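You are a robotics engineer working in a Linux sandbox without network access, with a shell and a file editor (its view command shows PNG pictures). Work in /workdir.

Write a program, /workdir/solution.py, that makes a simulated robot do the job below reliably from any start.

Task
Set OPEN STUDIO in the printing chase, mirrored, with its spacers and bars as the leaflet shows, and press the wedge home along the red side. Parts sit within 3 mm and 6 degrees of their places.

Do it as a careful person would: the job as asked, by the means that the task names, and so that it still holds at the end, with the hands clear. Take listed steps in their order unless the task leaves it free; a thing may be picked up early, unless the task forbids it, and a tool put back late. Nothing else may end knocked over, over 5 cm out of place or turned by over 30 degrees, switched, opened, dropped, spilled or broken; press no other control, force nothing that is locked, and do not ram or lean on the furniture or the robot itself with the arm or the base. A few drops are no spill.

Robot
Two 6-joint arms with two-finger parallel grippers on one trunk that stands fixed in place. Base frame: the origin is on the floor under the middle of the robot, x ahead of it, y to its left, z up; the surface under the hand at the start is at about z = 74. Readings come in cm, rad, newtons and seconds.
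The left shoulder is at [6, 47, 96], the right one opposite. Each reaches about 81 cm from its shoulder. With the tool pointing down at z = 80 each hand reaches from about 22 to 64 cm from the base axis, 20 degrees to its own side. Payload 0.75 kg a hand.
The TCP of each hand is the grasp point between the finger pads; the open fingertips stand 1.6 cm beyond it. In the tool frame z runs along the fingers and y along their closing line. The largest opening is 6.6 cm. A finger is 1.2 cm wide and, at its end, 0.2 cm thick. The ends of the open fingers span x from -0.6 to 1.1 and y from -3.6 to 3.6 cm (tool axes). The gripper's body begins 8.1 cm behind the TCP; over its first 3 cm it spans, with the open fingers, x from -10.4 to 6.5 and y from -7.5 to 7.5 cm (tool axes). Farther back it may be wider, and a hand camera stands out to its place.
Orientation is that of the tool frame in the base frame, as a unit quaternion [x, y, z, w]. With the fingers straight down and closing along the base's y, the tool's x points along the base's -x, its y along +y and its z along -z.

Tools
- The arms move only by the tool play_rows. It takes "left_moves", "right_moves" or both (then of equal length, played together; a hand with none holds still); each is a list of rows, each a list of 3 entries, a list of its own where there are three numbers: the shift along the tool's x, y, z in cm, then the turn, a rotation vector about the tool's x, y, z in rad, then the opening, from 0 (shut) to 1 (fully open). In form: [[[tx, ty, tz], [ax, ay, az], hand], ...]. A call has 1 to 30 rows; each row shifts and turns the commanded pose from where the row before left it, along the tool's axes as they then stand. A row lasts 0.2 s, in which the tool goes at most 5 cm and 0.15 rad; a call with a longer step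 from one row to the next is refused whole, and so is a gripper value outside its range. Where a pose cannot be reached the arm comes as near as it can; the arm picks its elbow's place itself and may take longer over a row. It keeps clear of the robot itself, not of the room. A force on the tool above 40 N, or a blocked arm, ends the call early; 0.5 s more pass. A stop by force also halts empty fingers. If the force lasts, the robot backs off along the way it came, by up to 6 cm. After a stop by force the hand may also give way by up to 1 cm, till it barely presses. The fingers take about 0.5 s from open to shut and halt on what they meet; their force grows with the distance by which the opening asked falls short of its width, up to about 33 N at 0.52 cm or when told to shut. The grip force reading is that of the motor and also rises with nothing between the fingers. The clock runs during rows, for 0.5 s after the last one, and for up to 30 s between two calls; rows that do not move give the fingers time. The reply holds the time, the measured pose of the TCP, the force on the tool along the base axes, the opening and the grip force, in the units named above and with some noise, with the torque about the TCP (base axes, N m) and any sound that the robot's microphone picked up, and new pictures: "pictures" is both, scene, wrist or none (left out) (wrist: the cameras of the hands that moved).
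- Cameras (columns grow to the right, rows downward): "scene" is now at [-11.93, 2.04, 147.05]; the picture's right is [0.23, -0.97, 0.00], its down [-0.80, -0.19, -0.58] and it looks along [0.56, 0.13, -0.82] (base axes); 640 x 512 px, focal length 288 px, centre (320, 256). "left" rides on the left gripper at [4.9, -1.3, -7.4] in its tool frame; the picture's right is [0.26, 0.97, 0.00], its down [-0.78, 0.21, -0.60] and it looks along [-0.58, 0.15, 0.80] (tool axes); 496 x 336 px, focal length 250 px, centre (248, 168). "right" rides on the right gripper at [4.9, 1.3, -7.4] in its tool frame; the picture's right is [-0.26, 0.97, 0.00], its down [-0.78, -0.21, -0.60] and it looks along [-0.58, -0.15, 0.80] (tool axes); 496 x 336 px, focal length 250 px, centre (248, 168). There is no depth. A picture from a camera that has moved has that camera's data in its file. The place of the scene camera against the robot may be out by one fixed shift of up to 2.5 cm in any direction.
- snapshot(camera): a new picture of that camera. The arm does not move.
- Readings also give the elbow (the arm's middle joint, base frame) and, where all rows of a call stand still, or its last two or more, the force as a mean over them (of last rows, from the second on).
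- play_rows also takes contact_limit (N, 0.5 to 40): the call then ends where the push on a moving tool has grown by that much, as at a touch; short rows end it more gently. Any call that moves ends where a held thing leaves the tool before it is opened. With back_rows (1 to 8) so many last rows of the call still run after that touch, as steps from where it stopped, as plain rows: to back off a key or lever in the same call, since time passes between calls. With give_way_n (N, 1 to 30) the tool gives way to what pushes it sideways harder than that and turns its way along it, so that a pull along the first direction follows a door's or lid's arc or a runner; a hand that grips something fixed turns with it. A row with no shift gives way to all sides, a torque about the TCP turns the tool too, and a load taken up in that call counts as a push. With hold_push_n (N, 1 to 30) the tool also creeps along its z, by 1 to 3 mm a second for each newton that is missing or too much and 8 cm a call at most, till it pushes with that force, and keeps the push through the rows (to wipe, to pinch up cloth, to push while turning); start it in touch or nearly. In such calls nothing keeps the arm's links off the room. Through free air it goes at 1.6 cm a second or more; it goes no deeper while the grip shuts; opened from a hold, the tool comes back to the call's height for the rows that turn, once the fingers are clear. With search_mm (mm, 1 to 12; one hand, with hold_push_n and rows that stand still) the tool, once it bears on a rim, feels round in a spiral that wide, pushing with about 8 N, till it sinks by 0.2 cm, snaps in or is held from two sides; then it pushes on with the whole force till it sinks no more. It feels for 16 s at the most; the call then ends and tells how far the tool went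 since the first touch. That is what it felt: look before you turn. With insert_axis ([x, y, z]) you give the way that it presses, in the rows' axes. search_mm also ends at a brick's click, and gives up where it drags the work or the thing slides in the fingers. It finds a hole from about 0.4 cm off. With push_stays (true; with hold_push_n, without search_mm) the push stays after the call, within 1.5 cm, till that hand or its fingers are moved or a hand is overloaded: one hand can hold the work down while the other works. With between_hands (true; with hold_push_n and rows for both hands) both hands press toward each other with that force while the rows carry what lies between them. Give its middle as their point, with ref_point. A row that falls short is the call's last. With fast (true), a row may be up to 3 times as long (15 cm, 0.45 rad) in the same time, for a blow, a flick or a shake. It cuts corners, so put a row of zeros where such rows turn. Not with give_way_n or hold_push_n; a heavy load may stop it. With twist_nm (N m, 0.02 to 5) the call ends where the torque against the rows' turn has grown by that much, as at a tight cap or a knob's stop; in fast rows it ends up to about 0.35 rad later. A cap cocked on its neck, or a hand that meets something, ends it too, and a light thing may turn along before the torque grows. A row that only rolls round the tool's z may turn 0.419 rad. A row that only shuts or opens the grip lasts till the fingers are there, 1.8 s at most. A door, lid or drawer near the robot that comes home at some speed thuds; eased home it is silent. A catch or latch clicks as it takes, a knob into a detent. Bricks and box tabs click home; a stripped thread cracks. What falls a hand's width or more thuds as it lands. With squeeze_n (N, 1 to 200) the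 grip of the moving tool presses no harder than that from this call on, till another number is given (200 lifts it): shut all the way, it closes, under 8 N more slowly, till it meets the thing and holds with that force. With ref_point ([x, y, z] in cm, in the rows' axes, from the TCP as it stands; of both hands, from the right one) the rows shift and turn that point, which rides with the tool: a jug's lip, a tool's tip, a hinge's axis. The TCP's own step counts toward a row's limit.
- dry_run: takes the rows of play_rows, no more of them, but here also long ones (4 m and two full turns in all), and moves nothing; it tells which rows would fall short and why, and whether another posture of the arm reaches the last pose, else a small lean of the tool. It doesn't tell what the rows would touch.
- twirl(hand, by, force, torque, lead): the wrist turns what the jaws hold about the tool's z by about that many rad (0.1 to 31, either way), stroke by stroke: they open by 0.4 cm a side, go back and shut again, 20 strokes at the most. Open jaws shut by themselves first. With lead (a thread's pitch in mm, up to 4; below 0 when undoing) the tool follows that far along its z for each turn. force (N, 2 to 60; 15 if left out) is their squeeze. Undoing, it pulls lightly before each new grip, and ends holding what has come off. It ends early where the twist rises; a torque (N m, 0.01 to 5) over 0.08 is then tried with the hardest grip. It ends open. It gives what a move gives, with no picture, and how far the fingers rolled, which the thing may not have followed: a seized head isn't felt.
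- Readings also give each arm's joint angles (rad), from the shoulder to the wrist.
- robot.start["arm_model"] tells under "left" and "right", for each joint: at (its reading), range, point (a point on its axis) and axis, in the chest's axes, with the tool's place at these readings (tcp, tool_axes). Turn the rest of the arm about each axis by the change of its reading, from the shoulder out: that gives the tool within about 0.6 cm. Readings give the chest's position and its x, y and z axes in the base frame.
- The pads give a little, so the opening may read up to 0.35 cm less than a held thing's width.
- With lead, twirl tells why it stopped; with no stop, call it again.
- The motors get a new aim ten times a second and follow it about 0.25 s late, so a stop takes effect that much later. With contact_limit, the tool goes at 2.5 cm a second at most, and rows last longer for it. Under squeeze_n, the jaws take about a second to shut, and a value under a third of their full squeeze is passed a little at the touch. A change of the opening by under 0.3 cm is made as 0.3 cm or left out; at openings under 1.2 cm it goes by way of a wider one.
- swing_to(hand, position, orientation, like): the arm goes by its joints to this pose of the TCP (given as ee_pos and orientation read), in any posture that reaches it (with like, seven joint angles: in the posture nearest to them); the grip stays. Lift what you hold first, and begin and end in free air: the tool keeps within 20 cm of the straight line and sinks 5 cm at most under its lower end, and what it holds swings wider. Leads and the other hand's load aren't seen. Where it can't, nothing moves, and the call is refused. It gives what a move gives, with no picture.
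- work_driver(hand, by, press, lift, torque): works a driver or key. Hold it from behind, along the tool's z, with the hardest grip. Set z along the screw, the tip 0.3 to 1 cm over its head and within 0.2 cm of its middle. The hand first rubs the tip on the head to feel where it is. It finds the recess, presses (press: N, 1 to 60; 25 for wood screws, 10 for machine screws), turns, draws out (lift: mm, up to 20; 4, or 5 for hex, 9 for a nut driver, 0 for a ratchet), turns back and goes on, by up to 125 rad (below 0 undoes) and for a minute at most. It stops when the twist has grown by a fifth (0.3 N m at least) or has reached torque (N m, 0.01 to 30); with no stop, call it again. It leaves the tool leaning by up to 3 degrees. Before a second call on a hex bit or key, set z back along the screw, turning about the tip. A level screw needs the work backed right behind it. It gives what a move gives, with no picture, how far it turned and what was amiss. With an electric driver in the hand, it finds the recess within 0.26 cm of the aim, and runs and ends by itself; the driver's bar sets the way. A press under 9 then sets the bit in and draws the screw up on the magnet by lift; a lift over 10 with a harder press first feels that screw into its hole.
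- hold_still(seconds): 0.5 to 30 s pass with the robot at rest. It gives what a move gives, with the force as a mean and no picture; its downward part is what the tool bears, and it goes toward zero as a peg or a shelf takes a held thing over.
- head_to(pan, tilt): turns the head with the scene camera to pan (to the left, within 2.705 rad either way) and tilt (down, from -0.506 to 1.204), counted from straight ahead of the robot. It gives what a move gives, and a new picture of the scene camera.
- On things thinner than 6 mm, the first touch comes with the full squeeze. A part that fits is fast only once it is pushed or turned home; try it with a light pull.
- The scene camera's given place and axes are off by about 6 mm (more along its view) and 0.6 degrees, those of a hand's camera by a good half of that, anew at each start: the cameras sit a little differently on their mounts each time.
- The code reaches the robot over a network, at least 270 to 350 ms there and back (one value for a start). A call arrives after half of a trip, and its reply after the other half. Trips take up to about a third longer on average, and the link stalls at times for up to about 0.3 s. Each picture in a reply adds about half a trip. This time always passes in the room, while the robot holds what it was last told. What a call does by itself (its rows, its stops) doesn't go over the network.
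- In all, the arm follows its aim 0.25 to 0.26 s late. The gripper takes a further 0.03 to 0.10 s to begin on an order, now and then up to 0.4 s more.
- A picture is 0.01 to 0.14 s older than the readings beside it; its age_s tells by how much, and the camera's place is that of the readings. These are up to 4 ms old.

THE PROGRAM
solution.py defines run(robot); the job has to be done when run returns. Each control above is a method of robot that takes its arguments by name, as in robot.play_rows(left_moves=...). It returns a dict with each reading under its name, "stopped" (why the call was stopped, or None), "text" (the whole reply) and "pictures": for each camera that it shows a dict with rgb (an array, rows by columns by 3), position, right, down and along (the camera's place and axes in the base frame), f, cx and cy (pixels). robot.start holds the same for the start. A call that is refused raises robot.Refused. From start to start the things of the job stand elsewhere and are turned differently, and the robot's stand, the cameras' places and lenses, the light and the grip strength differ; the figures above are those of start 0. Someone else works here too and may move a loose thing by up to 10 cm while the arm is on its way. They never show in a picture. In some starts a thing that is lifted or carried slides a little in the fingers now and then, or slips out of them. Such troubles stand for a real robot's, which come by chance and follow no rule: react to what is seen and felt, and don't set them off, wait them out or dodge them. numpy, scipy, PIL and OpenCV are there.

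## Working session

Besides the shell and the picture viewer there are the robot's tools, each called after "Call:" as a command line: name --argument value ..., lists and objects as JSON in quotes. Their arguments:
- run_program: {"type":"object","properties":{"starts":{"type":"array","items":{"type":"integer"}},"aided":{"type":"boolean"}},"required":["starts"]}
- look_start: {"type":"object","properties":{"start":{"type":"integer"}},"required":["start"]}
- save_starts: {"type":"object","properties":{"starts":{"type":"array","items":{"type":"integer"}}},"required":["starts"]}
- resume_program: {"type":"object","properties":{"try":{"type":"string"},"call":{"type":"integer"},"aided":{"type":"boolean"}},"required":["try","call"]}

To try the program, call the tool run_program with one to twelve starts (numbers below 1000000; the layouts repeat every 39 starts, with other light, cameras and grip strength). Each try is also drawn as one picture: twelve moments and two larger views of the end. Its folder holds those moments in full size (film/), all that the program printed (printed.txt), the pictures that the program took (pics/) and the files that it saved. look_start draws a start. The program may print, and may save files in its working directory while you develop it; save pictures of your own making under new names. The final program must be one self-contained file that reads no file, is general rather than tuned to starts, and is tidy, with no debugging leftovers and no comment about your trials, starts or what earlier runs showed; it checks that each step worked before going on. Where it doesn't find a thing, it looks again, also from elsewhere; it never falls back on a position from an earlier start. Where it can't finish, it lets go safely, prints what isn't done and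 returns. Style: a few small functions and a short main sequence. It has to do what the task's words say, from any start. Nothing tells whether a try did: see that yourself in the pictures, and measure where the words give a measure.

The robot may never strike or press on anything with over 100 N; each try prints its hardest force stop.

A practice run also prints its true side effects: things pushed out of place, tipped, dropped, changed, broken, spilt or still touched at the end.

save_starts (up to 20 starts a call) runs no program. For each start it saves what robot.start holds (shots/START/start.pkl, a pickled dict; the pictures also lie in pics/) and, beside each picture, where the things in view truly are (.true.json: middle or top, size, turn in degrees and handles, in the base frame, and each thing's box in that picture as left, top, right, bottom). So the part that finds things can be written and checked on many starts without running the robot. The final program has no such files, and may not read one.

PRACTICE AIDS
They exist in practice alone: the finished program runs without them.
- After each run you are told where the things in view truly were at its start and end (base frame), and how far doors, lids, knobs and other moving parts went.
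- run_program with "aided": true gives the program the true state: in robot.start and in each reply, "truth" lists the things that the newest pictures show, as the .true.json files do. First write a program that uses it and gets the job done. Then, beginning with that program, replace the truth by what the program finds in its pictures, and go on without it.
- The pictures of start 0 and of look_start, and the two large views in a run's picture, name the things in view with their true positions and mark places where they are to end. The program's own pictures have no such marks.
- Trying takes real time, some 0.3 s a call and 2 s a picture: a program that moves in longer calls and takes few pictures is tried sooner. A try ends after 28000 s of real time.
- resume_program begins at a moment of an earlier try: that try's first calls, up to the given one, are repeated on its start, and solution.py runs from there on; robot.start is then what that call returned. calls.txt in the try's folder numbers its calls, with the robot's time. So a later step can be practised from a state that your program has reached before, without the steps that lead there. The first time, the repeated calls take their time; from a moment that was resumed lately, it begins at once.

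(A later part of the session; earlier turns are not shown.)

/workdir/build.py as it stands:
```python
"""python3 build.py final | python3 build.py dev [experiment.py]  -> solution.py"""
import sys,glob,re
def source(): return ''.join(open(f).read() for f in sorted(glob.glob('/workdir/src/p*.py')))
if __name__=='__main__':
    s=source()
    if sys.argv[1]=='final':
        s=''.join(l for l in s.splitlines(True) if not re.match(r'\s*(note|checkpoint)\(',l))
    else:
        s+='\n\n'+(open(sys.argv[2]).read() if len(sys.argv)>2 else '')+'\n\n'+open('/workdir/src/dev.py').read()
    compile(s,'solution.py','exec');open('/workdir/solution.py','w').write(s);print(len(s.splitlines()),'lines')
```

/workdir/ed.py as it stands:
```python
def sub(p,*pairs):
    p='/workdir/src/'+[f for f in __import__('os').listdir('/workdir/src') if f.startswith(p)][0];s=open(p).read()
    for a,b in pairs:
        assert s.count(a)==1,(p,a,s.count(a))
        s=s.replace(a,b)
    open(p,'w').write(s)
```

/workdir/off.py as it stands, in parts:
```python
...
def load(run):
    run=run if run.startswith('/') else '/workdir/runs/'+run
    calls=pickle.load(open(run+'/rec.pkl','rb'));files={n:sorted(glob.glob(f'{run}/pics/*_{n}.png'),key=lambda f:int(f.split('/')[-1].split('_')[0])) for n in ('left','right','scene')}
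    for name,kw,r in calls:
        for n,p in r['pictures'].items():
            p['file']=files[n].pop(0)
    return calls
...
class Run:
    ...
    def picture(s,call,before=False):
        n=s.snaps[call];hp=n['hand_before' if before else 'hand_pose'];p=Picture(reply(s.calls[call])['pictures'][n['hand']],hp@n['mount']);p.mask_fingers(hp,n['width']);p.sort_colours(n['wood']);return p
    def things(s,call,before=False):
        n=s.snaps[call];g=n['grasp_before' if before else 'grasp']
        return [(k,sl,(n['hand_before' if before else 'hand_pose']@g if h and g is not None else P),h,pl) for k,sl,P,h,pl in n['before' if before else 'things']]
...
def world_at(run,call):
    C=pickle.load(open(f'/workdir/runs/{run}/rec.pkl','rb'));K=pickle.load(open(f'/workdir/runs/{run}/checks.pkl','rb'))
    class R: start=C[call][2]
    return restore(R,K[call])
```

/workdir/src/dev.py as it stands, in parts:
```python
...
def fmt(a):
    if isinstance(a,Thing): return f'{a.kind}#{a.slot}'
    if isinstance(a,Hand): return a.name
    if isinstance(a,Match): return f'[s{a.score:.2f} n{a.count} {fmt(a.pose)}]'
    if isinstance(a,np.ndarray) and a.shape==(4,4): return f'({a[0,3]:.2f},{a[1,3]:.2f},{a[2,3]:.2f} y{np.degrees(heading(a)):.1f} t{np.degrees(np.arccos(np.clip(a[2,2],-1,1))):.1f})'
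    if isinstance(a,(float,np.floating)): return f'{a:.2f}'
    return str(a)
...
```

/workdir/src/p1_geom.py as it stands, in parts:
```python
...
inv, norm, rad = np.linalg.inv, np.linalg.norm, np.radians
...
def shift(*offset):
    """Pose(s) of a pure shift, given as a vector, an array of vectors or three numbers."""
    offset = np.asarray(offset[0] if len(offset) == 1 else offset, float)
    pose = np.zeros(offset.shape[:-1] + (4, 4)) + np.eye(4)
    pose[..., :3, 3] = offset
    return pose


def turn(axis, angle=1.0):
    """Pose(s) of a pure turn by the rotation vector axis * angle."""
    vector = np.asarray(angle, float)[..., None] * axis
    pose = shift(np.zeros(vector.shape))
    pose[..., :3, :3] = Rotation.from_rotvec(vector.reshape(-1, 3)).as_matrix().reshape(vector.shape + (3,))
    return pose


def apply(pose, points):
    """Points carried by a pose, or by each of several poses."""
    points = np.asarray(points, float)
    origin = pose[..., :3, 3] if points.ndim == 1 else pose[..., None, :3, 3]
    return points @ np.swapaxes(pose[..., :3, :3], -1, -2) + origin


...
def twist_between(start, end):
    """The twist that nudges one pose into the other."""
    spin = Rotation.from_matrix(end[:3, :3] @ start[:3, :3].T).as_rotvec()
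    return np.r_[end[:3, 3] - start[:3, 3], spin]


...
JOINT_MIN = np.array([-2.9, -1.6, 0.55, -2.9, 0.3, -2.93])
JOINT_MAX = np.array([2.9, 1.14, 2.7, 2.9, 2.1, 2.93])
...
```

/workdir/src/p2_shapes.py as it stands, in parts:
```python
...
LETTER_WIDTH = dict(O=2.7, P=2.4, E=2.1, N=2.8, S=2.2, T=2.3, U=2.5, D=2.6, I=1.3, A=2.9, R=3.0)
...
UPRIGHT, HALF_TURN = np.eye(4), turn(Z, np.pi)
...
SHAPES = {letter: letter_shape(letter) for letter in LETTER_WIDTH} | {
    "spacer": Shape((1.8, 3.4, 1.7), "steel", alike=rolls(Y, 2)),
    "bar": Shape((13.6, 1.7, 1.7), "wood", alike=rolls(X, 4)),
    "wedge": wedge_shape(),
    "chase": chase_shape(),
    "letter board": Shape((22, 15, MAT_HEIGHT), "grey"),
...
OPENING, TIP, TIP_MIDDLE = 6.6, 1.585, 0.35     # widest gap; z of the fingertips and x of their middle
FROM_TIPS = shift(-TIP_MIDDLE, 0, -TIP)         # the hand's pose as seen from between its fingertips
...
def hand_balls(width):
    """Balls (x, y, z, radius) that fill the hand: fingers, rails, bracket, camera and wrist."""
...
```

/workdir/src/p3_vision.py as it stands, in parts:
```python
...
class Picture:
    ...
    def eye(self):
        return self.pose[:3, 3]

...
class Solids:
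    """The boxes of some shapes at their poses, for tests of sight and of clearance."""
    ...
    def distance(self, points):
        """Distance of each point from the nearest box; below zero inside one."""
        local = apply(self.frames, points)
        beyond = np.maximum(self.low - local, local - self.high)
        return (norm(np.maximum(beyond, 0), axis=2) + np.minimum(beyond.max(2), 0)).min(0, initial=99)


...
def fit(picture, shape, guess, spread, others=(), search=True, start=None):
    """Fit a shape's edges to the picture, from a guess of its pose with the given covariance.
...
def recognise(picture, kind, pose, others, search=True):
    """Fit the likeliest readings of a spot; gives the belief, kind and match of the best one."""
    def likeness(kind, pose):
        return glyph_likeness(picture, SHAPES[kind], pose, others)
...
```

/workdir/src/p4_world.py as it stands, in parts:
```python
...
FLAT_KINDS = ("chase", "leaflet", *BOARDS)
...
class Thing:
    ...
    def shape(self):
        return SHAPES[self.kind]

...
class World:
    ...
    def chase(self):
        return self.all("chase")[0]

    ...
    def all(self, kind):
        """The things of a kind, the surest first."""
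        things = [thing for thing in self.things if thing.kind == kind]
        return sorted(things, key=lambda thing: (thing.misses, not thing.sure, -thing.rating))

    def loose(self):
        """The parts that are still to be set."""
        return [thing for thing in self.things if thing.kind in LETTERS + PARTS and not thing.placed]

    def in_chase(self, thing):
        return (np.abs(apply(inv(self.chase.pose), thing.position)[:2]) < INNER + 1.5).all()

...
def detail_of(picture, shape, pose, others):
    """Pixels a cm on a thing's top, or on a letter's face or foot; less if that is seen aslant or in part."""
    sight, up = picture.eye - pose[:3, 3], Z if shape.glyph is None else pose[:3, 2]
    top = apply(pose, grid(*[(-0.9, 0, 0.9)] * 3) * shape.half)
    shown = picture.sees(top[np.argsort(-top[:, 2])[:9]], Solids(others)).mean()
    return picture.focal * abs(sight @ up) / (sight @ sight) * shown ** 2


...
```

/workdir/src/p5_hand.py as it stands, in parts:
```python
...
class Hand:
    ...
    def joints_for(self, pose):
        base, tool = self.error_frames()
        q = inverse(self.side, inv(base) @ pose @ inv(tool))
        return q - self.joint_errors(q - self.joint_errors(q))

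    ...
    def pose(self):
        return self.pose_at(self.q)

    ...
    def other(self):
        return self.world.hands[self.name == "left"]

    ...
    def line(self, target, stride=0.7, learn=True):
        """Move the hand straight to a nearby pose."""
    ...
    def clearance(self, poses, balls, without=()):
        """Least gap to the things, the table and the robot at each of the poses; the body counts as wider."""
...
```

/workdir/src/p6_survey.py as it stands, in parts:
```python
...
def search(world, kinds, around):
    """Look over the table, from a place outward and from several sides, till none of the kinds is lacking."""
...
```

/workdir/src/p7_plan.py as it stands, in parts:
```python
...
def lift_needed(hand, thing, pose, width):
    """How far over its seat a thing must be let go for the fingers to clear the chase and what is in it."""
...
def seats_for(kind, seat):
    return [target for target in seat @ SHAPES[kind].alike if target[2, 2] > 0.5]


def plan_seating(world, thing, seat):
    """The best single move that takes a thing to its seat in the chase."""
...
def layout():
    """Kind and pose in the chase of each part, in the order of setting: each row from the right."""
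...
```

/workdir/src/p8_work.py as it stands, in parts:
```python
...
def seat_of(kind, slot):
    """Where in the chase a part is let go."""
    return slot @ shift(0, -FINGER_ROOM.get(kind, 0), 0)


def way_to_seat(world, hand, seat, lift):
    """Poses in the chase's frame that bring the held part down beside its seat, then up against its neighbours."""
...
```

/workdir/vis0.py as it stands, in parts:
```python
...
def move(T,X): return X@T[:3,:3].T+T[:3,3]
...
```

```bash
cd /workdir && cat src/p5_hand.py; sed -n 750,800p runs/041_start0/log.txt | grep -E "take|load|!|settled" | cut -c1-170; grep -B14 "cannot be set" runs/041_start32/log.txt | grep -E "take|load|!|settled" | cut -c1-170; grep -c "cannot be set" runs/04[01]_*/log.txt | grep -v ":0"
```

```text
# ---------------------------------------------------------------- a hand: soft joints, a camera and a gripper

BIAS = rad([0, 0.53, 0, 0, 0, 0])                       # command less reading of each joint at rest
SAG = rad([0, 1.5, 0.87, 0.83, 0.6, 0])                 # how that grows with the joint's load
FRICTION = rad([0.25, 0.25, 0.48, 0.15, 0.14, 0.35])    # and how much more it is in the way that the joint moved
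LOAD_FRICTION = rad([0, 0.53, 0, 0, 0, 0])
STIFFNESS = np.array([68, 110, 150, 60, 130, 20]) * 100  # N cm a rad
ROBOT_BODY = Shape((1, 1, 1), "dark", boxes=[((-30, -70, 0), (18.5, 70, 84.7)), ((-9, 35, 0), (13.5, 59, 103)),
                                             ((-9, -59, 0), (13.5, -35, 103))])


class Hand:
    def __init__(self, robot, world, name):
        self.robot, self.world, self.name, self.side = robot, world, name, SIDES[name]
        self.cells = slice(0, 28) if name == "left" else slice(28, 56)
        self.read(robot.start)
        self.bias, self.last_view, self.opening = BIAS, self.q, OPENING
        self.command = self.q + self.lag(self.q, 0)
        self.mounts, self.wood = [], None
        self.mount = (shift(4.85, 1.285 * self.side, -7.385) @ turn(Z, rad(-165.18 * self.side))
                      @ turn(Y, rad(36.63)) @ turn(Z, -np.pi / 2))
        self.nominal_mount = self.mount
        self.held = self.grasp = None       # the thing in the fingers and its pose in the hand's frame
        self.held_width, self.out = 0, True     # out: not parked
        self.oriented = False               # whether its camera has seen the chase

    def read(self, reply):
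        self.q, self.width = np.delete(reply[self.name + "_joint angles"], 2), reply[self.name + "_width"]
        self.reply = reply
        for sound in re.findall("snap|click|pop", reply.get("heard", "")):
            self.world.snapped = sound != "pop"
        note("!heard" if "heard" in reply else "", reply.get("heard"))

    # The true pose differs from the read one by joint offsets, sag, and twists at the base and the tool.

    def error_frames(self):
        errors = self.world.errors[self.cells]
        base = nudged(shift(shoulder(self.side)), errors[10:16]) @ shift(-shoulder(self.side))
        return base, nudged(np.eye(4), errors[16:22] + errors[22:])

    def loads(self, q):
        frames = joint_frames(self.side, q)
        moments = [np.cross(frames[j][..., :3, :3] @ joint_axes(self.side)[j],
                            frames[-1][..., :3, 3] - frames[j][..., :3, 3])[..., 2] for j in range(1, 5)]
        return np.stack(moments, -1) / 50

    def joint_errors(self, q):
        errors = self.world.errors[self.cells]
        return errors[:6] + (self.loads(q) * errors[6:10]) @ np.eye(6)[1:5]

    def pose_at(self, q):
        base, tool = self.error_frames()
        return base @ forward(self.side, q + self.joint_errors(q)) @ tool

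    def joints_for(self, pose):
        base, tool = self.error_frames()
        q = inverse(self.side, inv(base) @ pose @ inv(tool))
        return q - self.joint_errors(q - self.joint_errors(q))

    def error_slopes(self):
        pose, joints = self.pose, jacobian(self.side, self.q + self.joint_errors(self.q))
        axes = np.kron(np.eye(2), pose[:3, :3])
        return np.c_[joints, joints[:, 1:5] * self.loads(self.q), lever(pose[:3, 3] - shoulder(self.side)), axes, axes]

    @property
    def pose(self):
        return self.pose_at(self.q)

    @property
    def other(self):
        return self.world.hands[self.name == "left"]

    def reaches(self, poses):
        return within_range(self.joints_for(poses))

    # Moving

    def lag(self, q, ways):
        """How far the joints stay behind their command when they come to q in the given ways (+1 or -1)."""
        loads = self.loads(q) @ np.eye(6)[1:5]
        return self.bias + loads * SAG + ways * (FRICTION + np.abs(loads) * LOAD_FRICTION)

    def play(self, commands, **options):
        """Send joint commands as rows of tool steps; False if the robot ended the call early."""
        stations = [self.command]
        for command in commands:
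            stations += list(np.linspace(stations[-1], command, int(np.abs(command - stations[-1]).sum() / 0.135) + 2)[1:])
        stations = np.array(stations)
        poses = forward(self.side, stations)
        steps = [twist_between(np.eye(4), inv(a) @ b) for a, b in zip(poses, poses[1:])]
        rows = [[step[:3].tolist(), step[3:].tolist(), self.opening / OPENING] for step in steps]
        for first in range(0, len(rows), 30):
            self.read(self.robot.play_rows(**{self.name + "_moves": rows[first:first + 30]}, **options))
            if self.held:
                self.held.pose = self.pose @ self.grasp
            unreached = re.search(r"out of reach.*?row (\d+)", self.reply["text"])
            if unreached or self.reply["stopped"]:
                note("!cut short", self.reply["stopped"], [(k, v) for k, v in self.reply.items() if "reach" in k])
                self.command = self.q if self.reply["stopped"] else stations[first + int(unreached[1]) - 1]
                return False
        self.command = commands[-1]
        return True

    def drive(self, path, learn=True, friction=1):
        """Take the joints through a path, commanding ahead by their lag and learning from the miss."""
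        ways = np.sign(np.round(np.diff(np.vstack([self.q, path]), axis=0), 6))
        leads = self.lag(path, ways * friction)
        commands = np.vstack([self.q + leads[0], path + leads])
        gap = int(np.abs(commands[0] - self.command).sum() / 0.07) + 1
        if not self.play(np.vstack([np.linspace(self.command, commands[0], gap + 1)[1:], commands[1:]])):
            raise Trouble(f"the {self.name} arm was stopped: {self.reply['stopped'] or 'out of reach'}")
        if learn:
            self.bias = self.bias + 0.25 * np.clip(path[-1] - self.q, -0.012, 0.012) * np.abs(ways[-1])

    def line(self, target, stride=0.7, learn=True):
        """Move the hand straight to a nearby pose."""
        start = self.pose
        twist = twist_between(start, target)
        count = int(max(norm(twist[:3]) / stride, norm(twist[3:]) / 0.05)) + 1
        path = self.joints_for(nudged(start, np.linspace(0, 1, count + 1)[1:, None] * twist))
        if not within_range(path, 0.04 + np.abs(self.q - np.clip(self.q, JOINT_MIN, JOINT_MAX))).all():
            raise Trouble(f"the {self.name} arm cannot reach along its way")
        self.drive(path, learn)

    def settle(self, target, tolerance=0.1):
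        """Go to a pose, then trim it with as few joints as will do, since each one that moves adds scatter."""
        scale, error, friction, bias = np.array([1, 1, 1, 5, 5, 5]), np.zeros(6), 1, self.bias
        self.line(target)
        for _ in range(5):
            before, error = error, twist_between(self.pose, target) * scale
            friction *= 0.5 if error @ before < 0 else 1        # an overshoot shows that there is less
            if norm(error[:3]) > 1.1 or (norm(error[:3]) < tolerance and norm(error[3:]) < 2 * tolerance):
                break
            slopes = self.error_slopes()[:, :6] * scale[:, None] * grid(*[(0, 1)] * 6)[1:, None]
            steps = np.linalg.pinv(slopes) @ error
            costs = norm((slopes @ steps[..., None])[..., 0] - error, axis=1) ** 2 + (slopes ** 2).sum((1, 2)) * 4e-6
            self.drive(self.q + steps[costs.argmin()][None], friction=friction)
        note("settled", norm(self.pose[:3, 3] - target[:3, 3]))
        if norm(self.pose[:3, 3] - target[:3, 3]) > 0.35:
            self.bias = bias        # misses in contact tell nothing of the lag
            raise Trouble(f"the {self.name} hand has met something")

    def bear(self, pose, force, friction=0):
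        """Command a pose and, beyond it, what the joints give when the tool exerts a force (N) there."""
        q = self.joints_for(pose)
        command = q + self.lag(q, friction * np.sign(q - self.q)) + force @ jacobian(self.side, q)[:3] / STIFFNESS
        return self.play(np.linspace(self.command, command, 5)[1:])

    def shove(self, target, down=0):
        """Go on level to a pose in steps, with as much force as the friction needs and a given force downward."""
        start, way, force = self.pose, twist_between(self.pose, target), np.zeros(3)
        for share in (*np.linspace(0, 1, int(norm(way[:3])) + 2)[1:], 1, 1, 1, 1):
            goal = nudged(start, way * share)
            moved = self.bear(goal, force - down * Z, 0.7)
            miss = (goal - self.pose)[:3, 3] * (1, 1, 0)
            force = np.clip(force + 1.6 * miss, -24, 24)
            note("shove", force, (goal - self.pose)[:3, 3], self.reply[self.name + "_wrist_force"])
            if not moved or norm(miss) > 3.5 or (share == 1 and norm(miss) < 0.5):
                break

    def ease(self, offset):
        """Take the force off what the hand presses on, by a step too short to carry anything away."""
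        self.drive(self.joints_for(shift(offset) @ self.pose)[None], learn=False)

    def set_opening(self, opening, **options):
        before, self.opening = self.opening, float(np.clip(opening, 0, OPENING))
        if self.opening != before:
            self.play(np.array([self.command] * 2), **options)

    def rise(self, height, way=Z):
        """Back off by up to this much, as far as the arm reaches."""
        for target in shift(np.outer(np.linspace(height, 0.5, 4), way)) @ self.pose:
            if within_range(self.joints_for(target), 0.03):
                return self.line(target, stride=1.2, learn=False)

    # Holding

    def take(self, thing, width, squeeze=200):
        """Shut the fingers on a thing, which lines itself up between them."""
        opening, tips = self.opening, shift(TIP_MIDDLE, 0, TIP)
        self.set_opening(0, squeeze_n=squeeze)
        note("take", thing, width, self.width, inv(self.pose) @ thing.pose)
        if not -0.55 < self.width - width < 0.3:
            self.set_opening(opening)
            thing.misses += 1
            raise Trouble(f"the fingers missed the {thing.kind}")
        grasp = inv(self.pose) @ thing.pose
        across = grasp[:3, np.abs(grasp[1, :3]).argmax()]
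        self.grasp = tips @ turn(np.cross(across * np.sign(across[1]), Y)) @ inv(tips) @ grasp
        self.grasp[1, 3] = 0
        self.held, self.held_width = thing, self.width
        thing.held, thing.placed, thing.failures = True, False, []

    def release(self, more):
        """Open the fingers by so much more than the held thing's width."""
        thing, self.held = self.held, None
        self.set_opening(self.held_width + 0.2 + more)
        thing.held = self.other.held is thing
        if not thing.held:
            pose = levelled(thing.pose)
            pose[2, 3] = self.world.ground(thing.position) + thing.shape.height(pose)
            self.world.reset(thing, pose, TUMBLED * 0.6)

    def fit_load(self, picture, grasp, deviations=(0.1, 0.04, 0.08, 0.015, 0.01, 0.02)):
        """The likeliest pose of the held thing, if it may have moved by so much about the fingertips."""
        pose, arm = self.pose @ grasp, grasp[:3, 3] - (TIP_MIDDLE, 0, TIP)
        root = np.kron(np.eye(2), self.pose[:3, :3]) @ lever(arm) * deviations
        starts = nudged(pose, grid(np.linspace(-1.5, 1.5, 7), (0,), (0,), (0,), (-1.5, 0, 1.5), (0,)) @ root.T)
        matches = [fit(picture, self.held.shape, pose, root @ root.T, search=start is None, start=start)
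                   for start in (None, *starts)]
        moves = [norm(inv(root) @ twist_between(pose, match.pose)) for match in matches]
        return matches[np.argmax([match.score - 0.004 * move ** 2 for match, move in zip(matches, moves)])]

    def inspect_load(self, picture):
        """Measure how the held thing sits in the fingers; False if it does not show there."""
        match = self.fit_load(picture, self.grasp)
        if match.score < 0.8:
            slipped = self.fit_load(picture, self.grasp, (0.45, 0.04, 0.45, 0.05, 0.15, 0.03))
            match = slipped if slipped.score > match.score + 0.15 * (match.score > 0.68) else match
        note("load", self.held, match, twist_between(self.grasp, inv(self.pose) @ match.pose))
        if match.score > 0.68:
            self.grasp, self.held.pose = inv(self.pose) @ match.pose, match.pose
        return match.score > 0.68

    # Keeping clear

    def balls(self, width, load=None):
        """The hand's balls, with points on the edges of a load (shape, pose in the hand)."""
        if load is None:
            return hand_balls(width)
        shape, grasp = load
        points = grid(*[np.linspace(-half, half, int(half * 1.6) + 2) for half in shape.half])
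        return np.vstack([hand_balls(width), np.c_[apply(grasp, points), np.zeros(len(points))]])

    def clearance(self, poses, balls, without=()):
        """Least gap to the things, the table and the robot at each of the poses; the body counts as wider."""
        points = apply(poses, balls[:, :3])
        low, high = points.min((0, 1)) - 6, points.max((0, 1)) + 6
        near = [(shape, pose) for shape, pose in self.world.placed(self.held, *without)
                if ((pose[:3, 3] + shape.radius > low) & (pose[:3, 3] - shape.radius < high)).all()]
        if self.other.held and self.other.held not in without:
            near.append((HAND, self.other.pose))
        gaps = Solids(near + [(ROBOT_BODY, UPRIGHT)]).distance(points.reshape(-1, 3)).reshape(points.shape[:2])
        return (np.minimum(gaps, points[..., 2] - TABLE) - balls[:, 3] - 0.3 * (balls[:, 3] > 0)).min(1)

    def joint_path(self, stations, stride):
        path = []
        for a, b in zip(stations, stations[1:]):
            travel = norm(np.diff(forward(self.side, np.linspace(a, b, 5))[:, :3, 3], axis=0), axis=1).max() * 4
            path += list(np.linspace(a, b, int(max(travel / stride, np.abs(b - a).sum() / 0.13)) + 2)[1:])

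    def travel(self, target):
        """Go to a pose by a way that is clear, staying as low as the things on the table allow."""
        balls = self.balls(round(max(self.width, self.opening), 1), self.held and (self.held.shape, self.grasp))
        ends, goal = np.array([self.pose, target]), self.joints_for(target)
        margins = np.minimum(self.clearance(ends, balls) - 0.15, 1.0)
        detours = grid((0, -4, -9, -15), (0, -6, 6), (0, 1.5, 3.5, 7, 12))
        for detour in sorted(detours, key=lambda detour: norm(detour * (1.5, 1.6, 1))):
            stations = [self.q, *self.joints_for(shift(detour) @ ends)[:2 * detour.any()], goal]
            if not within_range(np.array(stations[1:]), 0.04).all():
                continue
            path = self.joint_path(stations, 2.2 if self.held else 3.2)
            poses = self.pose_at(path)
            needed = np.minimum(margins + 0.25 * norm(poses[:, None, :3, 3] - ends[:, :3, 3], axis=2), 1).min(1)
            if (self.clearance(poses, balls) > needed).all():
                return self.fly(path)
        raise NoWay(f"the {self.name} arm finds no clear way")

    def fly(self, path):
        """Drive through free air, where a wide miss means that the robot's command is not what it is taken for."""
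        bias = self.bias
        self.drive(path)
        if norm(self.pose[:3, 3] - self.pose_at(path[-1])[:3, 3]) > 0.9:
            note("!resync", self.q - path[-1])
            self.command, self.bias = self.command + self.q - path[-1], bias
            self.drive(self.joint_path([self.q, path[-1]], 1))

    def park(self):
        if self.out:
            self.travel(shift(29, -41 * self.side, 98) @ DOWN)
            self.out = False

    def make_way(self):
        """Get the other hand out of this one's way."""
        self.other.park()
        self.out = True

    # Seeing

    def calibrate(self, data):
        """Find where the camera sits from the open fingertips in its picture, and the table's colour."""
        picture, about_eye = Picture(data, self.nominal_mount), lever(-self.nominal_mount[:3, 3])
        spread = about_eye @ np.diag([0.3, 0.3, 0.45, 0.003, 0.003, 0.003]) ** 2 @ about_eye.T
        match = fit(picture, FINGERTIPS, UPRIGHT, spread)
        if match.score > 0.8:
            self.mounts.append(twist_between(self.nominal_mount, inv(match.pose) @ self.nominal_mount))
            self.mount = nudged(self.nominal_mount, np.median(self.mounts, 0))
        if self.wood is None:
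            red, green, blue = np.moveaxis(picture.log, -1, 0)
            warm = (red - blue > 0.3) & (red - green < 0.45) & (red > np.median(red))
            self.wood = np.median(picture.log[warm], 0) if warm.mean() > 0.05 else None

    def see(self):
        """Take a picture and bring the known things up to date with it."""
        self.read(self.robot.play_rows(**{self.name + "_moves": [[[0, 0, 0], [0, 0, 0], self.opening / OPENING]]},
                                       pictures="wrist"))
        data = self.reply["pictures"][self.name]
        return self.study(data)

    def study(self, data):
        if self.width > OPENING - 0.1 and len(self.mounts) < 3:
            self.calibrate(data)
        self.world.drift(self, norm(self.q - self.last_view))
        self.last_view, picture = self.q, Picture(data, self.pose @ self.mount)
        picture.mask_fingers(self.pose, self.width)
        picture.sort_colours(np.log([200, 160, 110]) if self.wood is None else self.wood)
        self.world.count += 1
        if self.held and self.inspect_load(picture):
            self.held.seen = self.world.count
        self.world.observe(self, picture)
        return picture

    def aim(self, point, distance, bearing):
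        """A clear pose from which the camera sees a point, as nearly from the given direction as it can."""
        outward = np.cross(point - shoulder(self.side), Z)
        outward /= norm(outward)
        yaw, lean, roll = rad(grid(range(0, 360, 20), (-15, 0, 15, 30, 45), (-20, 0, 20))).T
        poses = turn(outward, lean) @ turn(np.cross(outward, Z), roll) @ turn(Z, yaw) @ DOWN
        sights = (poses @ self.mount)[:, :3, :3] @ (0, -0.22, 0.975)
        poses[:, :3, 3] = point - distance * sights - apply(poses, self.mount[:3, 3])
        joints, balls, solids = self.joints_for(poses), hand_balls(OPENING), Solids(
            [(thing.shape, thing.pose) for thing in self.world.all("leaflet")])
        costs = norm(sights + bearing / norm(bearing), axis=1) + 0.08 * norm(joints - self.q, axis=1)
        for k in np.argsort(costs):
            if (within_range(joints[k]) and self.clearance(poses[k][None], balls)[0] > 2
                    and not solids.hide(point - distance * sights[k], point[None])[0]):
                return poses[k]
        return None
 262 settled 0.09
 263 settled 0.11
 264 take spacer#16 1.80 1.73 (0.32,0.22,1.73 y89.4 t179.7)
 264 !gauge spacer#16 1.73 1.80
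 272 settled 0.07
 275 settled 0.09
 276 take spacer#16 3.40 3.33 (0.23,0.01,1.88 y-179.8 t150.1)
 281 load spacer#16 [s0.75 n64 (40.51,9.55,77.69 y-90.7 t0.4)] [-0.08 -0.07  0.01 -0.    0.01  0.  ]
 281 !trouble the spacer cannot be set with this grip
 284 load spacer#16 [s1.00 n45 (41.36,-10.49,78.37 y179.8 t0.3)] [-0.   -0.04  0.02 -0.   -0.   -0.01]
 290 !stage spacer#16 (41.30,-10.37,74.82 y178.4 t8.8) right 3.94 (30.70,17.80,74.95 y178.4 t0.0)
 258 settled 0.04
 259 settled 0.09
 260 take spacer#16 3.40 3.29 (0.18,0.18,1.68 y-179.9 t149.9)
 264 load spacer#16 [s1.00 n45 (41.08,10.23,78.03 y-90.0 t0.5)] [-0.01 -0.   -0.12 -0.    0.   -0.01]
 264 !trouble the spacer cannot be set with this grip
runs/040_start32/log.txt:1
runs/041_start0/log.txt:1
runs/041_start23/log.txt:2
runs/041_start32/log.txt:1
```

```bash
cd /workdir && export OMP_NUM_THREADS=1 && cat > an70.py <<'EOF'
from off import *
for run,call in (('041_start32',258),('041_start0',272),('040_start32',None),('041_start23',None)):
    K=pickle.load(open(f'runs/{run}/checks.pkl','rb'))
    L=[l for l in open(f'runs/{run}/log.txt') if 'cannot be set' in l]
    for l in L:
        call=int(l.split()[0])
        c=max(k for k in K if k<call-3)
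        w=world_at(run,c)
        kind,slot=layout()[len(w.forme)]
        thing=[t for t in w.all(kind) if not t.placed][0]
        seat=seat_of(kind,slot)
        m=plan_seating(w,thing,w.chase.pose@seat)
        h=m.hand
        if h is None: print(run,c,kind,'none'); continue
        lift=lift_needed(h,thing,m.target@m.grip,m.width)
        h.held=thing
        poses=w.chase.pose@np.array(way_to_seat(w,h,seat,min(lift,1)))@inv(w.chase.pose@seat)@m.target@m.grip
        q=h.joints_for(poses)
        print(run,c,kind,h.name,round(m.cost,2),'lift',lift,'slack',np.minimum(q-JOINT_MIN,JOINT_MAX-q).min(1).round(3),np.minimum(q-JOINT_MIN,JOINT_MAX-q).argmin(1))
EOF
python3 an70.py; sed -n 1,200p src/p1_geom.py | grep -n -A8 "def within_range"
```

```text
041_start32 255 spacer right 6.53 lift 0.8500000000000002 slack [0.07 0.05 0.09 0.07 0.05] [1 1 1 1 1]
041_start0 266 spacer right 4.86 lift 0.5500000000000002 slack [0.09 0.07 0.1  0.08 0.06] [1 1 1 1 1]
040_start32 270 spacer right 6.5 lift 0.8500000000000002 slack [0.07 0.06 0.09 0.08 0.06] [1 1 1 1 1]
041_start23 503 I left 2.9 lift 0.9500000000000003 slack [0.49 0.48 0.47 0.47] [5 5 5 5]
041_start23 528 I left 2.7 lift 0.9000000000000002 slack [0.54 0.48 0.49 0.48] [4 4 4 4]
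135:def within_range(q, slack=0.0):
136-    return ((q > JOINT_MIN - slack) & (q < JOINT_MAX + slack)).all(-1)
```

```bash
cd /workdir && export OMP_NUM_THREADS=1 && cat > an71.py <<'EOF'
from off import *
for run in ('041_start32','041_start0','041_start23'):
    r=Run(run)
    K=pickle.load(open(f'runs/{run}/checks.pkl','rb'))
    for l in [l for l in open(f'runs/{run}/log.txt') if 'cannot be set' in l]:
        call=int(l.split()[0]);c=max(k for k in K if k<call-3)
        w=world_at(run,c);n=r.snaps[call]
        kind,slot=layout()[len(w.forme)]
        for k,sl,P,h,pl in n['things']:
            for t in w.things:
                if t.slot==sl:
                    t.pose=P
                    if h: thing=t
        h=[x for x in w.hands if x.name==n['hand']][0];h.held=thing;h.grasp=n['grasp']
        seat=seat_of(kind,slot)
        target=min(seats_for(kind,w.chase.pose@seat),key=lambda p:norm(twist_between(p,thing.pose)[3:]))
        pose=target@inv(h.grasp)
        lifts=np.arange(0.1,1.4,0.1)
        poses=shift(np.outer(lifts,Z))@pose
        print(run,call,kind,fmt(inv(w.chase.pose)@pose@inv(FROM_TIPS)) if 'fmt' in globals() else '')
        for more in (.3,.7): print('  ',h.clearance(poses,hand_balls(3.4+more),[thing]).round(2))
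        for t in w.things:
            g=Solids([(t.shape,t.pose)]).distance(apply(poses[7],hand_balls(4.1)[:,:3]))-hand_balls(4.1)[:,3]*1-.3*(hand_balls(4.1)[:,3]>0)
            if g.min()<.4 and t is not thing: print('   near',t.kind,g.min().round(2),hand_balls(4.1)[g.argmin()].round(1))
        poses=w.chase.pose@np.array(way_to_seat(w,h,seat,.6))@inv(w.chase.pose@seat)@pose
        q=h.joints_for(poses);print('  slack',np.minimum(q-JOINT_MIN,JOINT_MAX-q).min(1).round(3))
EOF
python3 an71.py; cat src/dev.py | head -60
```

```text
041_start32 264 spacer (-5.92,4.25,0.48 y179.5 t149.9)
   [-0.28 -0.18 -0.16 -0.16 -0.08  0.02  0.04  0.04  0.04  0.1   0.11  0.11  0.16]
   [-0.36 -0.36 -0.28 -0.18 -0.08  0.02  0.12  0.22  0.23  0.23  0.23  0.23  0.26]
   near chase 0.22 [-0.1  2.3  1.6  0. ]
   near N 0.23 [-0.3 -2.1  1.2  0. ]
  slack [0.07 0.05 0.09 0.07 0.05]
041_start0 281 spacer (-5.78,4.32,0.77 y-179.8 t150.6)
   [-0.17 -0.07  0.03  0.04  0.04  0.03  0.03  0.03  0.04  0.13  0.18  0.21  0.27]
   [-0.17 -0.07  0.03  0.13  0.22  0.22  0.22  0.22  0.22  0.25  0.31  0.38  0.42]
   near N 0.22 [-0.3 -2.1  1.2  0. ]
  slack [0.08 0.06 0.09 0.07 0.06]
041_start23 519 I (-3.33,-1.59,1.07 y-0.0 t173.2)
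   [-0.19 -0.19 -0.19 -0.19 -0.17 -0.07 -0.06 -0.06  0.01  0.11  0.21  0.31  0.41]
   [0.01 0.01 0.01 0.01 0.01 0.01 0.03 0.13 0.14 0.18 0.25 0.34 0.43]
   near D 0.13 [ 0.8 -2.   1.6  0. ]
  slack [0.5  0.49 0.48 0.48]
041_start23 538 I (-3.32,-1.61,1.05 y179.9 t179.6)
   [-0.2  -0.2  -0.2  -0.2  -0.15 -0.07 -0.07 -0.07  0.03  0.13  0.23  0.33  0.43]
   [-0.   -0.   -0.   -0.   -0.   -0.    0.05  0.13  0.13  0.18  0.27  0.36  0.45]
   near D 0.13 [-0.1  2.   1.6  0. ]
  slack [0.55 0.49 0.5  0.49]
# ---- development harness
import pickle, time, traceback
np.set_printoptions(precision=2,suppress=True,linewidth=200)
LOG=[];DEV={'call':0,'truth':[],'world':None}
def fmt(a):
    if isinstance(a,Thing): return f'{a.kind}#{a.slot}'
    if isinstance(a,Hand): return a.name
    if isinstance(a,Match): return f'[s{a.score:.2f} n{a.count} {fmt(a.pose)}]'
    if isinstance(a,np.ndarray) and a.shape==(4,4): return f'({a[0,3]:.2f},{a[1,3]:.2f},{a[2,3]:.2f} y{np.degrees(heading(a)):.1f} t{np.degrees(np.arccos(np.clip(a[2,2],-1,1))):.1f})'
    if isinstance(a,(float,np.floating)): return f'{a:.2f}'
    return str(a)
def note(*a):
    if a[0]=='': return
    LOG.append(f"{DEV['call']:4d} "+' '.join(fmt(x) for x in a))
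    if a[0] in ('!trouble','!dropped','!cut short','!earlier','!resync') and sum(l[4:]==LOG[-1][4:] for l in LOG)<2: print(LOG[-1][:110])
def kind_of(t):
    n=t['name']
    if n.startswith('letter'): return n.split()[1].upper()
    if n=='furniture board': return 'bar board' if t['size'][0]<20 else 'letter board'
    return {'printing chase':'chase','metal spacer':'spacer','spacing bar':'bar','locking wedge':'wedge','forme leaflet':'leaflet'}.get(n,n)
class Recorder:
    def __init__(s,robot): s.robot,s.start,s.Refused,s.calls=robot,robot.start,robot.Refused,[];s.keep('start',{},robot.start)
    def keep(s,name,kw,r):
        c={k:v for k,v in r.items() if k!='pictures'};c['pictures']={n:{k:v for k,v in p.items() if k!='rgb'} for n,p in (r.get('pictures') or {}).items()}
        s.calls.append((name,kw,c));DEV['call']=len(s.calls)-1
        if r.get('pictures') and r.get('truth'): DEV['truth']=r['truth']
    def __getattr__(s,name):
        def f(**kw):
            r=getattr(s.robot,name)(**kw);s.keep(name,kw,r);return r
        return f
_run=globals().get('run')
def run(robot):
    rec=Recorder(robot);t=time.time()
    try: _run(rec)
    except Exception: print(traceback.format_exc()[-1200:])
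    finally:
        print(f'calls {len(rec.calls)} pics {sum(bool(c[2]["pictures"]) for c in rec.calls)} real {time.time()-t:.0f}s cpu {time.process_time():.0f}s clock {rec.calls[-1][2]["clock"]:.0f}')
        open('log.txt','w').write('\n'.join(LOG)+'\n');pickle.dump(rec.calls,open('rec.pkl','wb'));pickle.dump(SNAPS,open('snaps.pkl','wb'));pickle.dump(CHECKS,open('checks.pkl','wb'))
def all_truth(calls):
    T={}
    for c in calls:
        for t in c[2].get('truth') or []: T[(t['name'],tuple(t['centre']))]=t
    return list(T.values())
def compare(world,truth):
    """rigid-align estimates with truth"""
    pairs=[]
    for th in world.things:
        c=[t for t in truth if kind_of(t)==th.kind]
        if c: pairs.append((th,min(c,key=lambda t:norm(np.array(t['centre'])-th.position))))
    A=np.array([th.position for th,t in pairs if th.kind!='leaflet']);B=np.array([t['centre'] for th,t in pairs if th.kind!='leaflet'])
    w=np.ones(len(A))
    for _ in range(4):
        a,b=np.average(A,0,w),np.average(B,0,w);H=((A-a)[:,:2]*w[:,None]).T@(B-b)[:,:2];ang=np.arctan2(H[0,1]-H[1,0],H[0,0]+H[1,1])
        M=shift(b[0],b[1],0)@turn(Z,ang)@shift(-a[0],-a[1],0);w=1/(1+(norm(apply(M,A)-B,axis=1)/.3)**2)
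    out=[]
    for th,t in pairs:
        P=M@th.pose;e=P[:3,3]-t['centre'];per=180 if len(th.shape.alike)>1 else 360
        dy=(np.degrees(heading(P))-t['yaw']+per/2)%per-per/2;tilt=np.degrees(np.arccos(np.clip(P[2,2],-1,1)));tilt=min(tilt,180-tilt) if th.kind in('spacer','bar') else tilt
        dt=tilt-t['tilt'];dt=(dt+45)%90-45 if th.kind=='bar' else dt
        out.append((th,e,dy,dt))
```

```bash
cd /workdir && export OMP_NUM_THREADS=1 && cat > /tmp/e1.py <<'EOF'
from ed import sub
sub('p7',('''def lift_needed(hand, thing, pose, width):
    """How far over its seat a thing must be let go for the fingers to clear the chase and what is in it."""
    lifts = np.arange(0.1, 1.0, 0.05)
    poses = shift(np.outer(lifts, Z)) @ pose
    clear = np.all([hand.clearance(poses, hand_balls(width + more), [thing]) > gap
                    for more, gap in ((0.3, 0.1), (0.7, 0.15))], 0)
''','''def lift_needed(hand, thing, pose, width, gap=0.1):
    """How far over its seat a thing must be let go for the fingers to clear the chase and what is in it."""
    lifts = np.arange(0.1, 1.0, 0.05)
    poses = shift(np.outer(lifts, Z)) @ pose
    clear = np.all([hand.clearance(poses, hand_balls(width + more), [thing]) > least
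                    for more, least in ((0.3, gap), (0.7, gap + 0.05))], 0)
'''))
sub('p8',('''    lift = lift_needed(hand, thing, world.chase.pose @ seat @ to_hand, move.width)
''','''    seated = world.chase.pose @ seat @ to_hand
    lift = min(lift_needed(hand, thing, seated, move.width, gap) + more for gap, more in ((0.1, 0), (-0.05, 0.4)))
'''),
('''    hand.opening = OPENING
    for _ in range(2):
        planned = thing.pose
''','''    hand.opening, world.focus = OPENING, thing
    for _ in range(2):
        planned = thing.pose
'''),
('''        thing.cramped = thing.fallen and world.in_chase(thing)
        thing.failures.append(hover)
        hand.line(hover)
        raise
''','''        thing.cramped, thing.gauged = thing.fallen and world.in_chase(thing), False
        thing.failures.append(hover)
        hand.line(hover)
        if len(thing.failures) > 2 and not hand.other.held:     # it may have been misread, so it is sought anew
            world.things.remove(thing)
        raise
'''),
('''            thing.misses, thing.gauged = 1, False
''','''            thing.misses = 1
'''),
('''    if not any(thing.sure for thing in loose):
        return search(world, [kind], loose[0].position if loose else world.home[:3, 3])
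''','''    if not any(thing.sure for thing in loose):
        traces = [thing for thing in (*loose, world.focus) if thing and thing.kind == kind]
        return search(world, [kind], traces[0].position if traces else world.home[:3, 3])
'''))
sub('p4',('''        thing.flat, thing.misses, thing.sightings = thing.kind in FLAT_KINDS, 0, 0
''','''        thing.flat, thing.gauged, thing.misses, thing.sightings = thing.kind in FLAT_KINDS, False, 0, 0
'''),
('''            thing.placed = thing.gauged = thing.inspected = thing.staged = False
''','''            thing.placed = thing.inspected = thing.staged = False
'''),
('''# the thing that was last to be moved aside''','''# the thing that was last to be moved'''))
sub('p3',('''    if kind in ("chase", "wedge") or shape.glyph is not None:
''','''    if kind == "spacer" and abs(pose[2, 1]) > 0.7:      # a lying one looks so when half of it is hidden
        top = shift(0.8 * Y * np.sign(pose[2, 1]))
        return [(kind, pose @ top @ roll @ inv(top)) for roll in [UPRIGHT] + QUARTER_TURNS]
    if kind in ("chase", "wedge") or shape.glyph is not None:
'''),
('''    if len(choices) > 2:
        choices.sort(key=lambda choice: -(likeness(*choice) or 0))
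    for kind, pose in choices[:3]:
        match = fit(picture, SHAPES[kind], pose, spread, others, search=kind == "chase")
''','''    if len(choices) > 5:
        choices = sorted(choices, key=lambda choice: -(likeness(*choice) or 0))[:3]
    for kind, pose in choices:
        match = fit(picture, SHAPES[kind], pose, spread, others, search=kind == "chase" or len(choices) == 5)
'''))
sub('p2',('''UPRIGHT, HALF_TURN = np.eye(4), turn(Z, np.pi)
''','''UPRIGHT, HALF_TURN = np.eye(4), turn(Z, np.pi)
QUARTER_TURNS = [turn(axis, angle) for axis in (X, Z) for angle in (np.pi / 2, -np.pi / 2)]
'''))
EOF
PYTHONPATH=. python3 /tmp/e1.py
cat > an72.py <<'EOF'
from off import *
r=Run('041_start35')
for call in (36,38,237,247,249,262,277):
    p=r.picture(call);T=r.things(call)
    P=[P for k,sl,P,h,pl in T if sl==19 and k=='spacer'][0]
    others=[(SHAPES[k],Q) for k,sl,Q,h,pl in T if sl!=19]
    t=time.time();b,k,m=recognise(p,'spacer',P,others,search=False)
    print(call,fmt(P),round(b,2),fmt(m),round(detail_of(p,SHAPES['spacer'],P,others),1),round(time.time()-t,2))
EOF
python3 an72.py
```

```text
Traceback (most recent call last):
  File "/workdir/an72.py", line 5, in <module>
    P=[P for k,sl,P,h,pl in T if sl==19 and k=='spacer'][0]
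      ~~~~~~~~~~~~~~~~~~~~~~~~~~~~~~~~~~~~~~~~~~~~~~~~~~^^^
IndexError: list index out of range
```

```bash
cd /workdir && export OMP_NUM_THREADS=1 && sed -i 's/(36,38,237/(38,237/' an72.py && python3 an72.py
```

```text
38 (48.00,-25.65,74.28 y-176.8 t87.7) 0.94 [s0.88 n33 (48.91,-25.94,74.64 y-102.9 t98.5)] 9.2 0.08
237 (48.03,-25.59,74.07 y-177.1 t80.3) 0.92 [s0.91 n73 (48.81,-25.80,74.84 y90.8 t88.3)] 15.7 0.1
247 (47.50,-25.47,74.92 y-177.8 t83.7) 0.91 [s0.83 n28 (47.47,-25.48,75.02 y-177.6 t83.8)] 10.4 0.07
249 (47.61,-25.43,74.55 y-177.2 t83.9) 0.84 [s0.96 n65 (48.04,-25.54,74.80 y-105.1 t92.3)] 14.6 0.1
262 (47.44,-25.24,75.59 y-87.4 t89.1) 0.93 [s0.85 n64 (48.08,-25.53,75.14 y-89.0 t172.3)] 16.9 0.1
277 (47.28,-25.75,75.16 y-86.8 t93.3) 0.92 [s0.85 n67 (47.82,-25.79,75.72 y-86.6 t166.6)] 16.0 0.1
```

```bash
cd /workdir && export OMP_NUM_THREADS=1 && cat > /tmp/e2.py <<'EOF'
from ed import sub
sub('p3',('''    if len(choices) > 5:
''','''    search = len(choices) > 1 and kind in ("chase", "spacer")
    if kind in LETTER_WIDTH:
'''),('''search=kind == "chase" or len(choices) == 5)''','''search)'''))
EOF
PYTHONPATH=. python3 /tmp/e2.py && python3 an72.py && python3 build.py dev
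```

```text
38 (48.00,-25.65,74.28 y-176.8 t87.7) 0.94 [s0.88 n33 (48.91,-25.94,74.64 y-102.9 t98.5)] 9.2 0.07
237 (48.03,-25.59,74.07 y-177.1 t80.3) 0.92 [s0.91 n73 (48.81,-25.80,74.84 y90.8 t88.3)] 15.7 0.1
247 (47.50,-25.47,74.92 y-177.8 t83.7) 0.91 [s0.83 n28 (47.47,-25.48,75.02 y-177.6 t83.8)] 10.4 0.07
249 (47.61,-25.43,74.55 y-177.2 t83.9) 0.84 [s0.96 n65 (48.04,-25.54,74.80 y-105.1 t92.3)] 14.6 0.1
262 (47.44,-25.24,75.59 y-87.4 t89.1) 0.93 [s0.85 n64 (48.08,-25.53,75.14 y-89.0 t172.3)] 16.9 0.1
277 (47.28,-25.75,75.16 y-86.8 t93.3) 0.92 [s0.85 n67 (47.82,-25.79,75.72 y-86.6 t166.6)] 16.0 0.1
2329 lines
```

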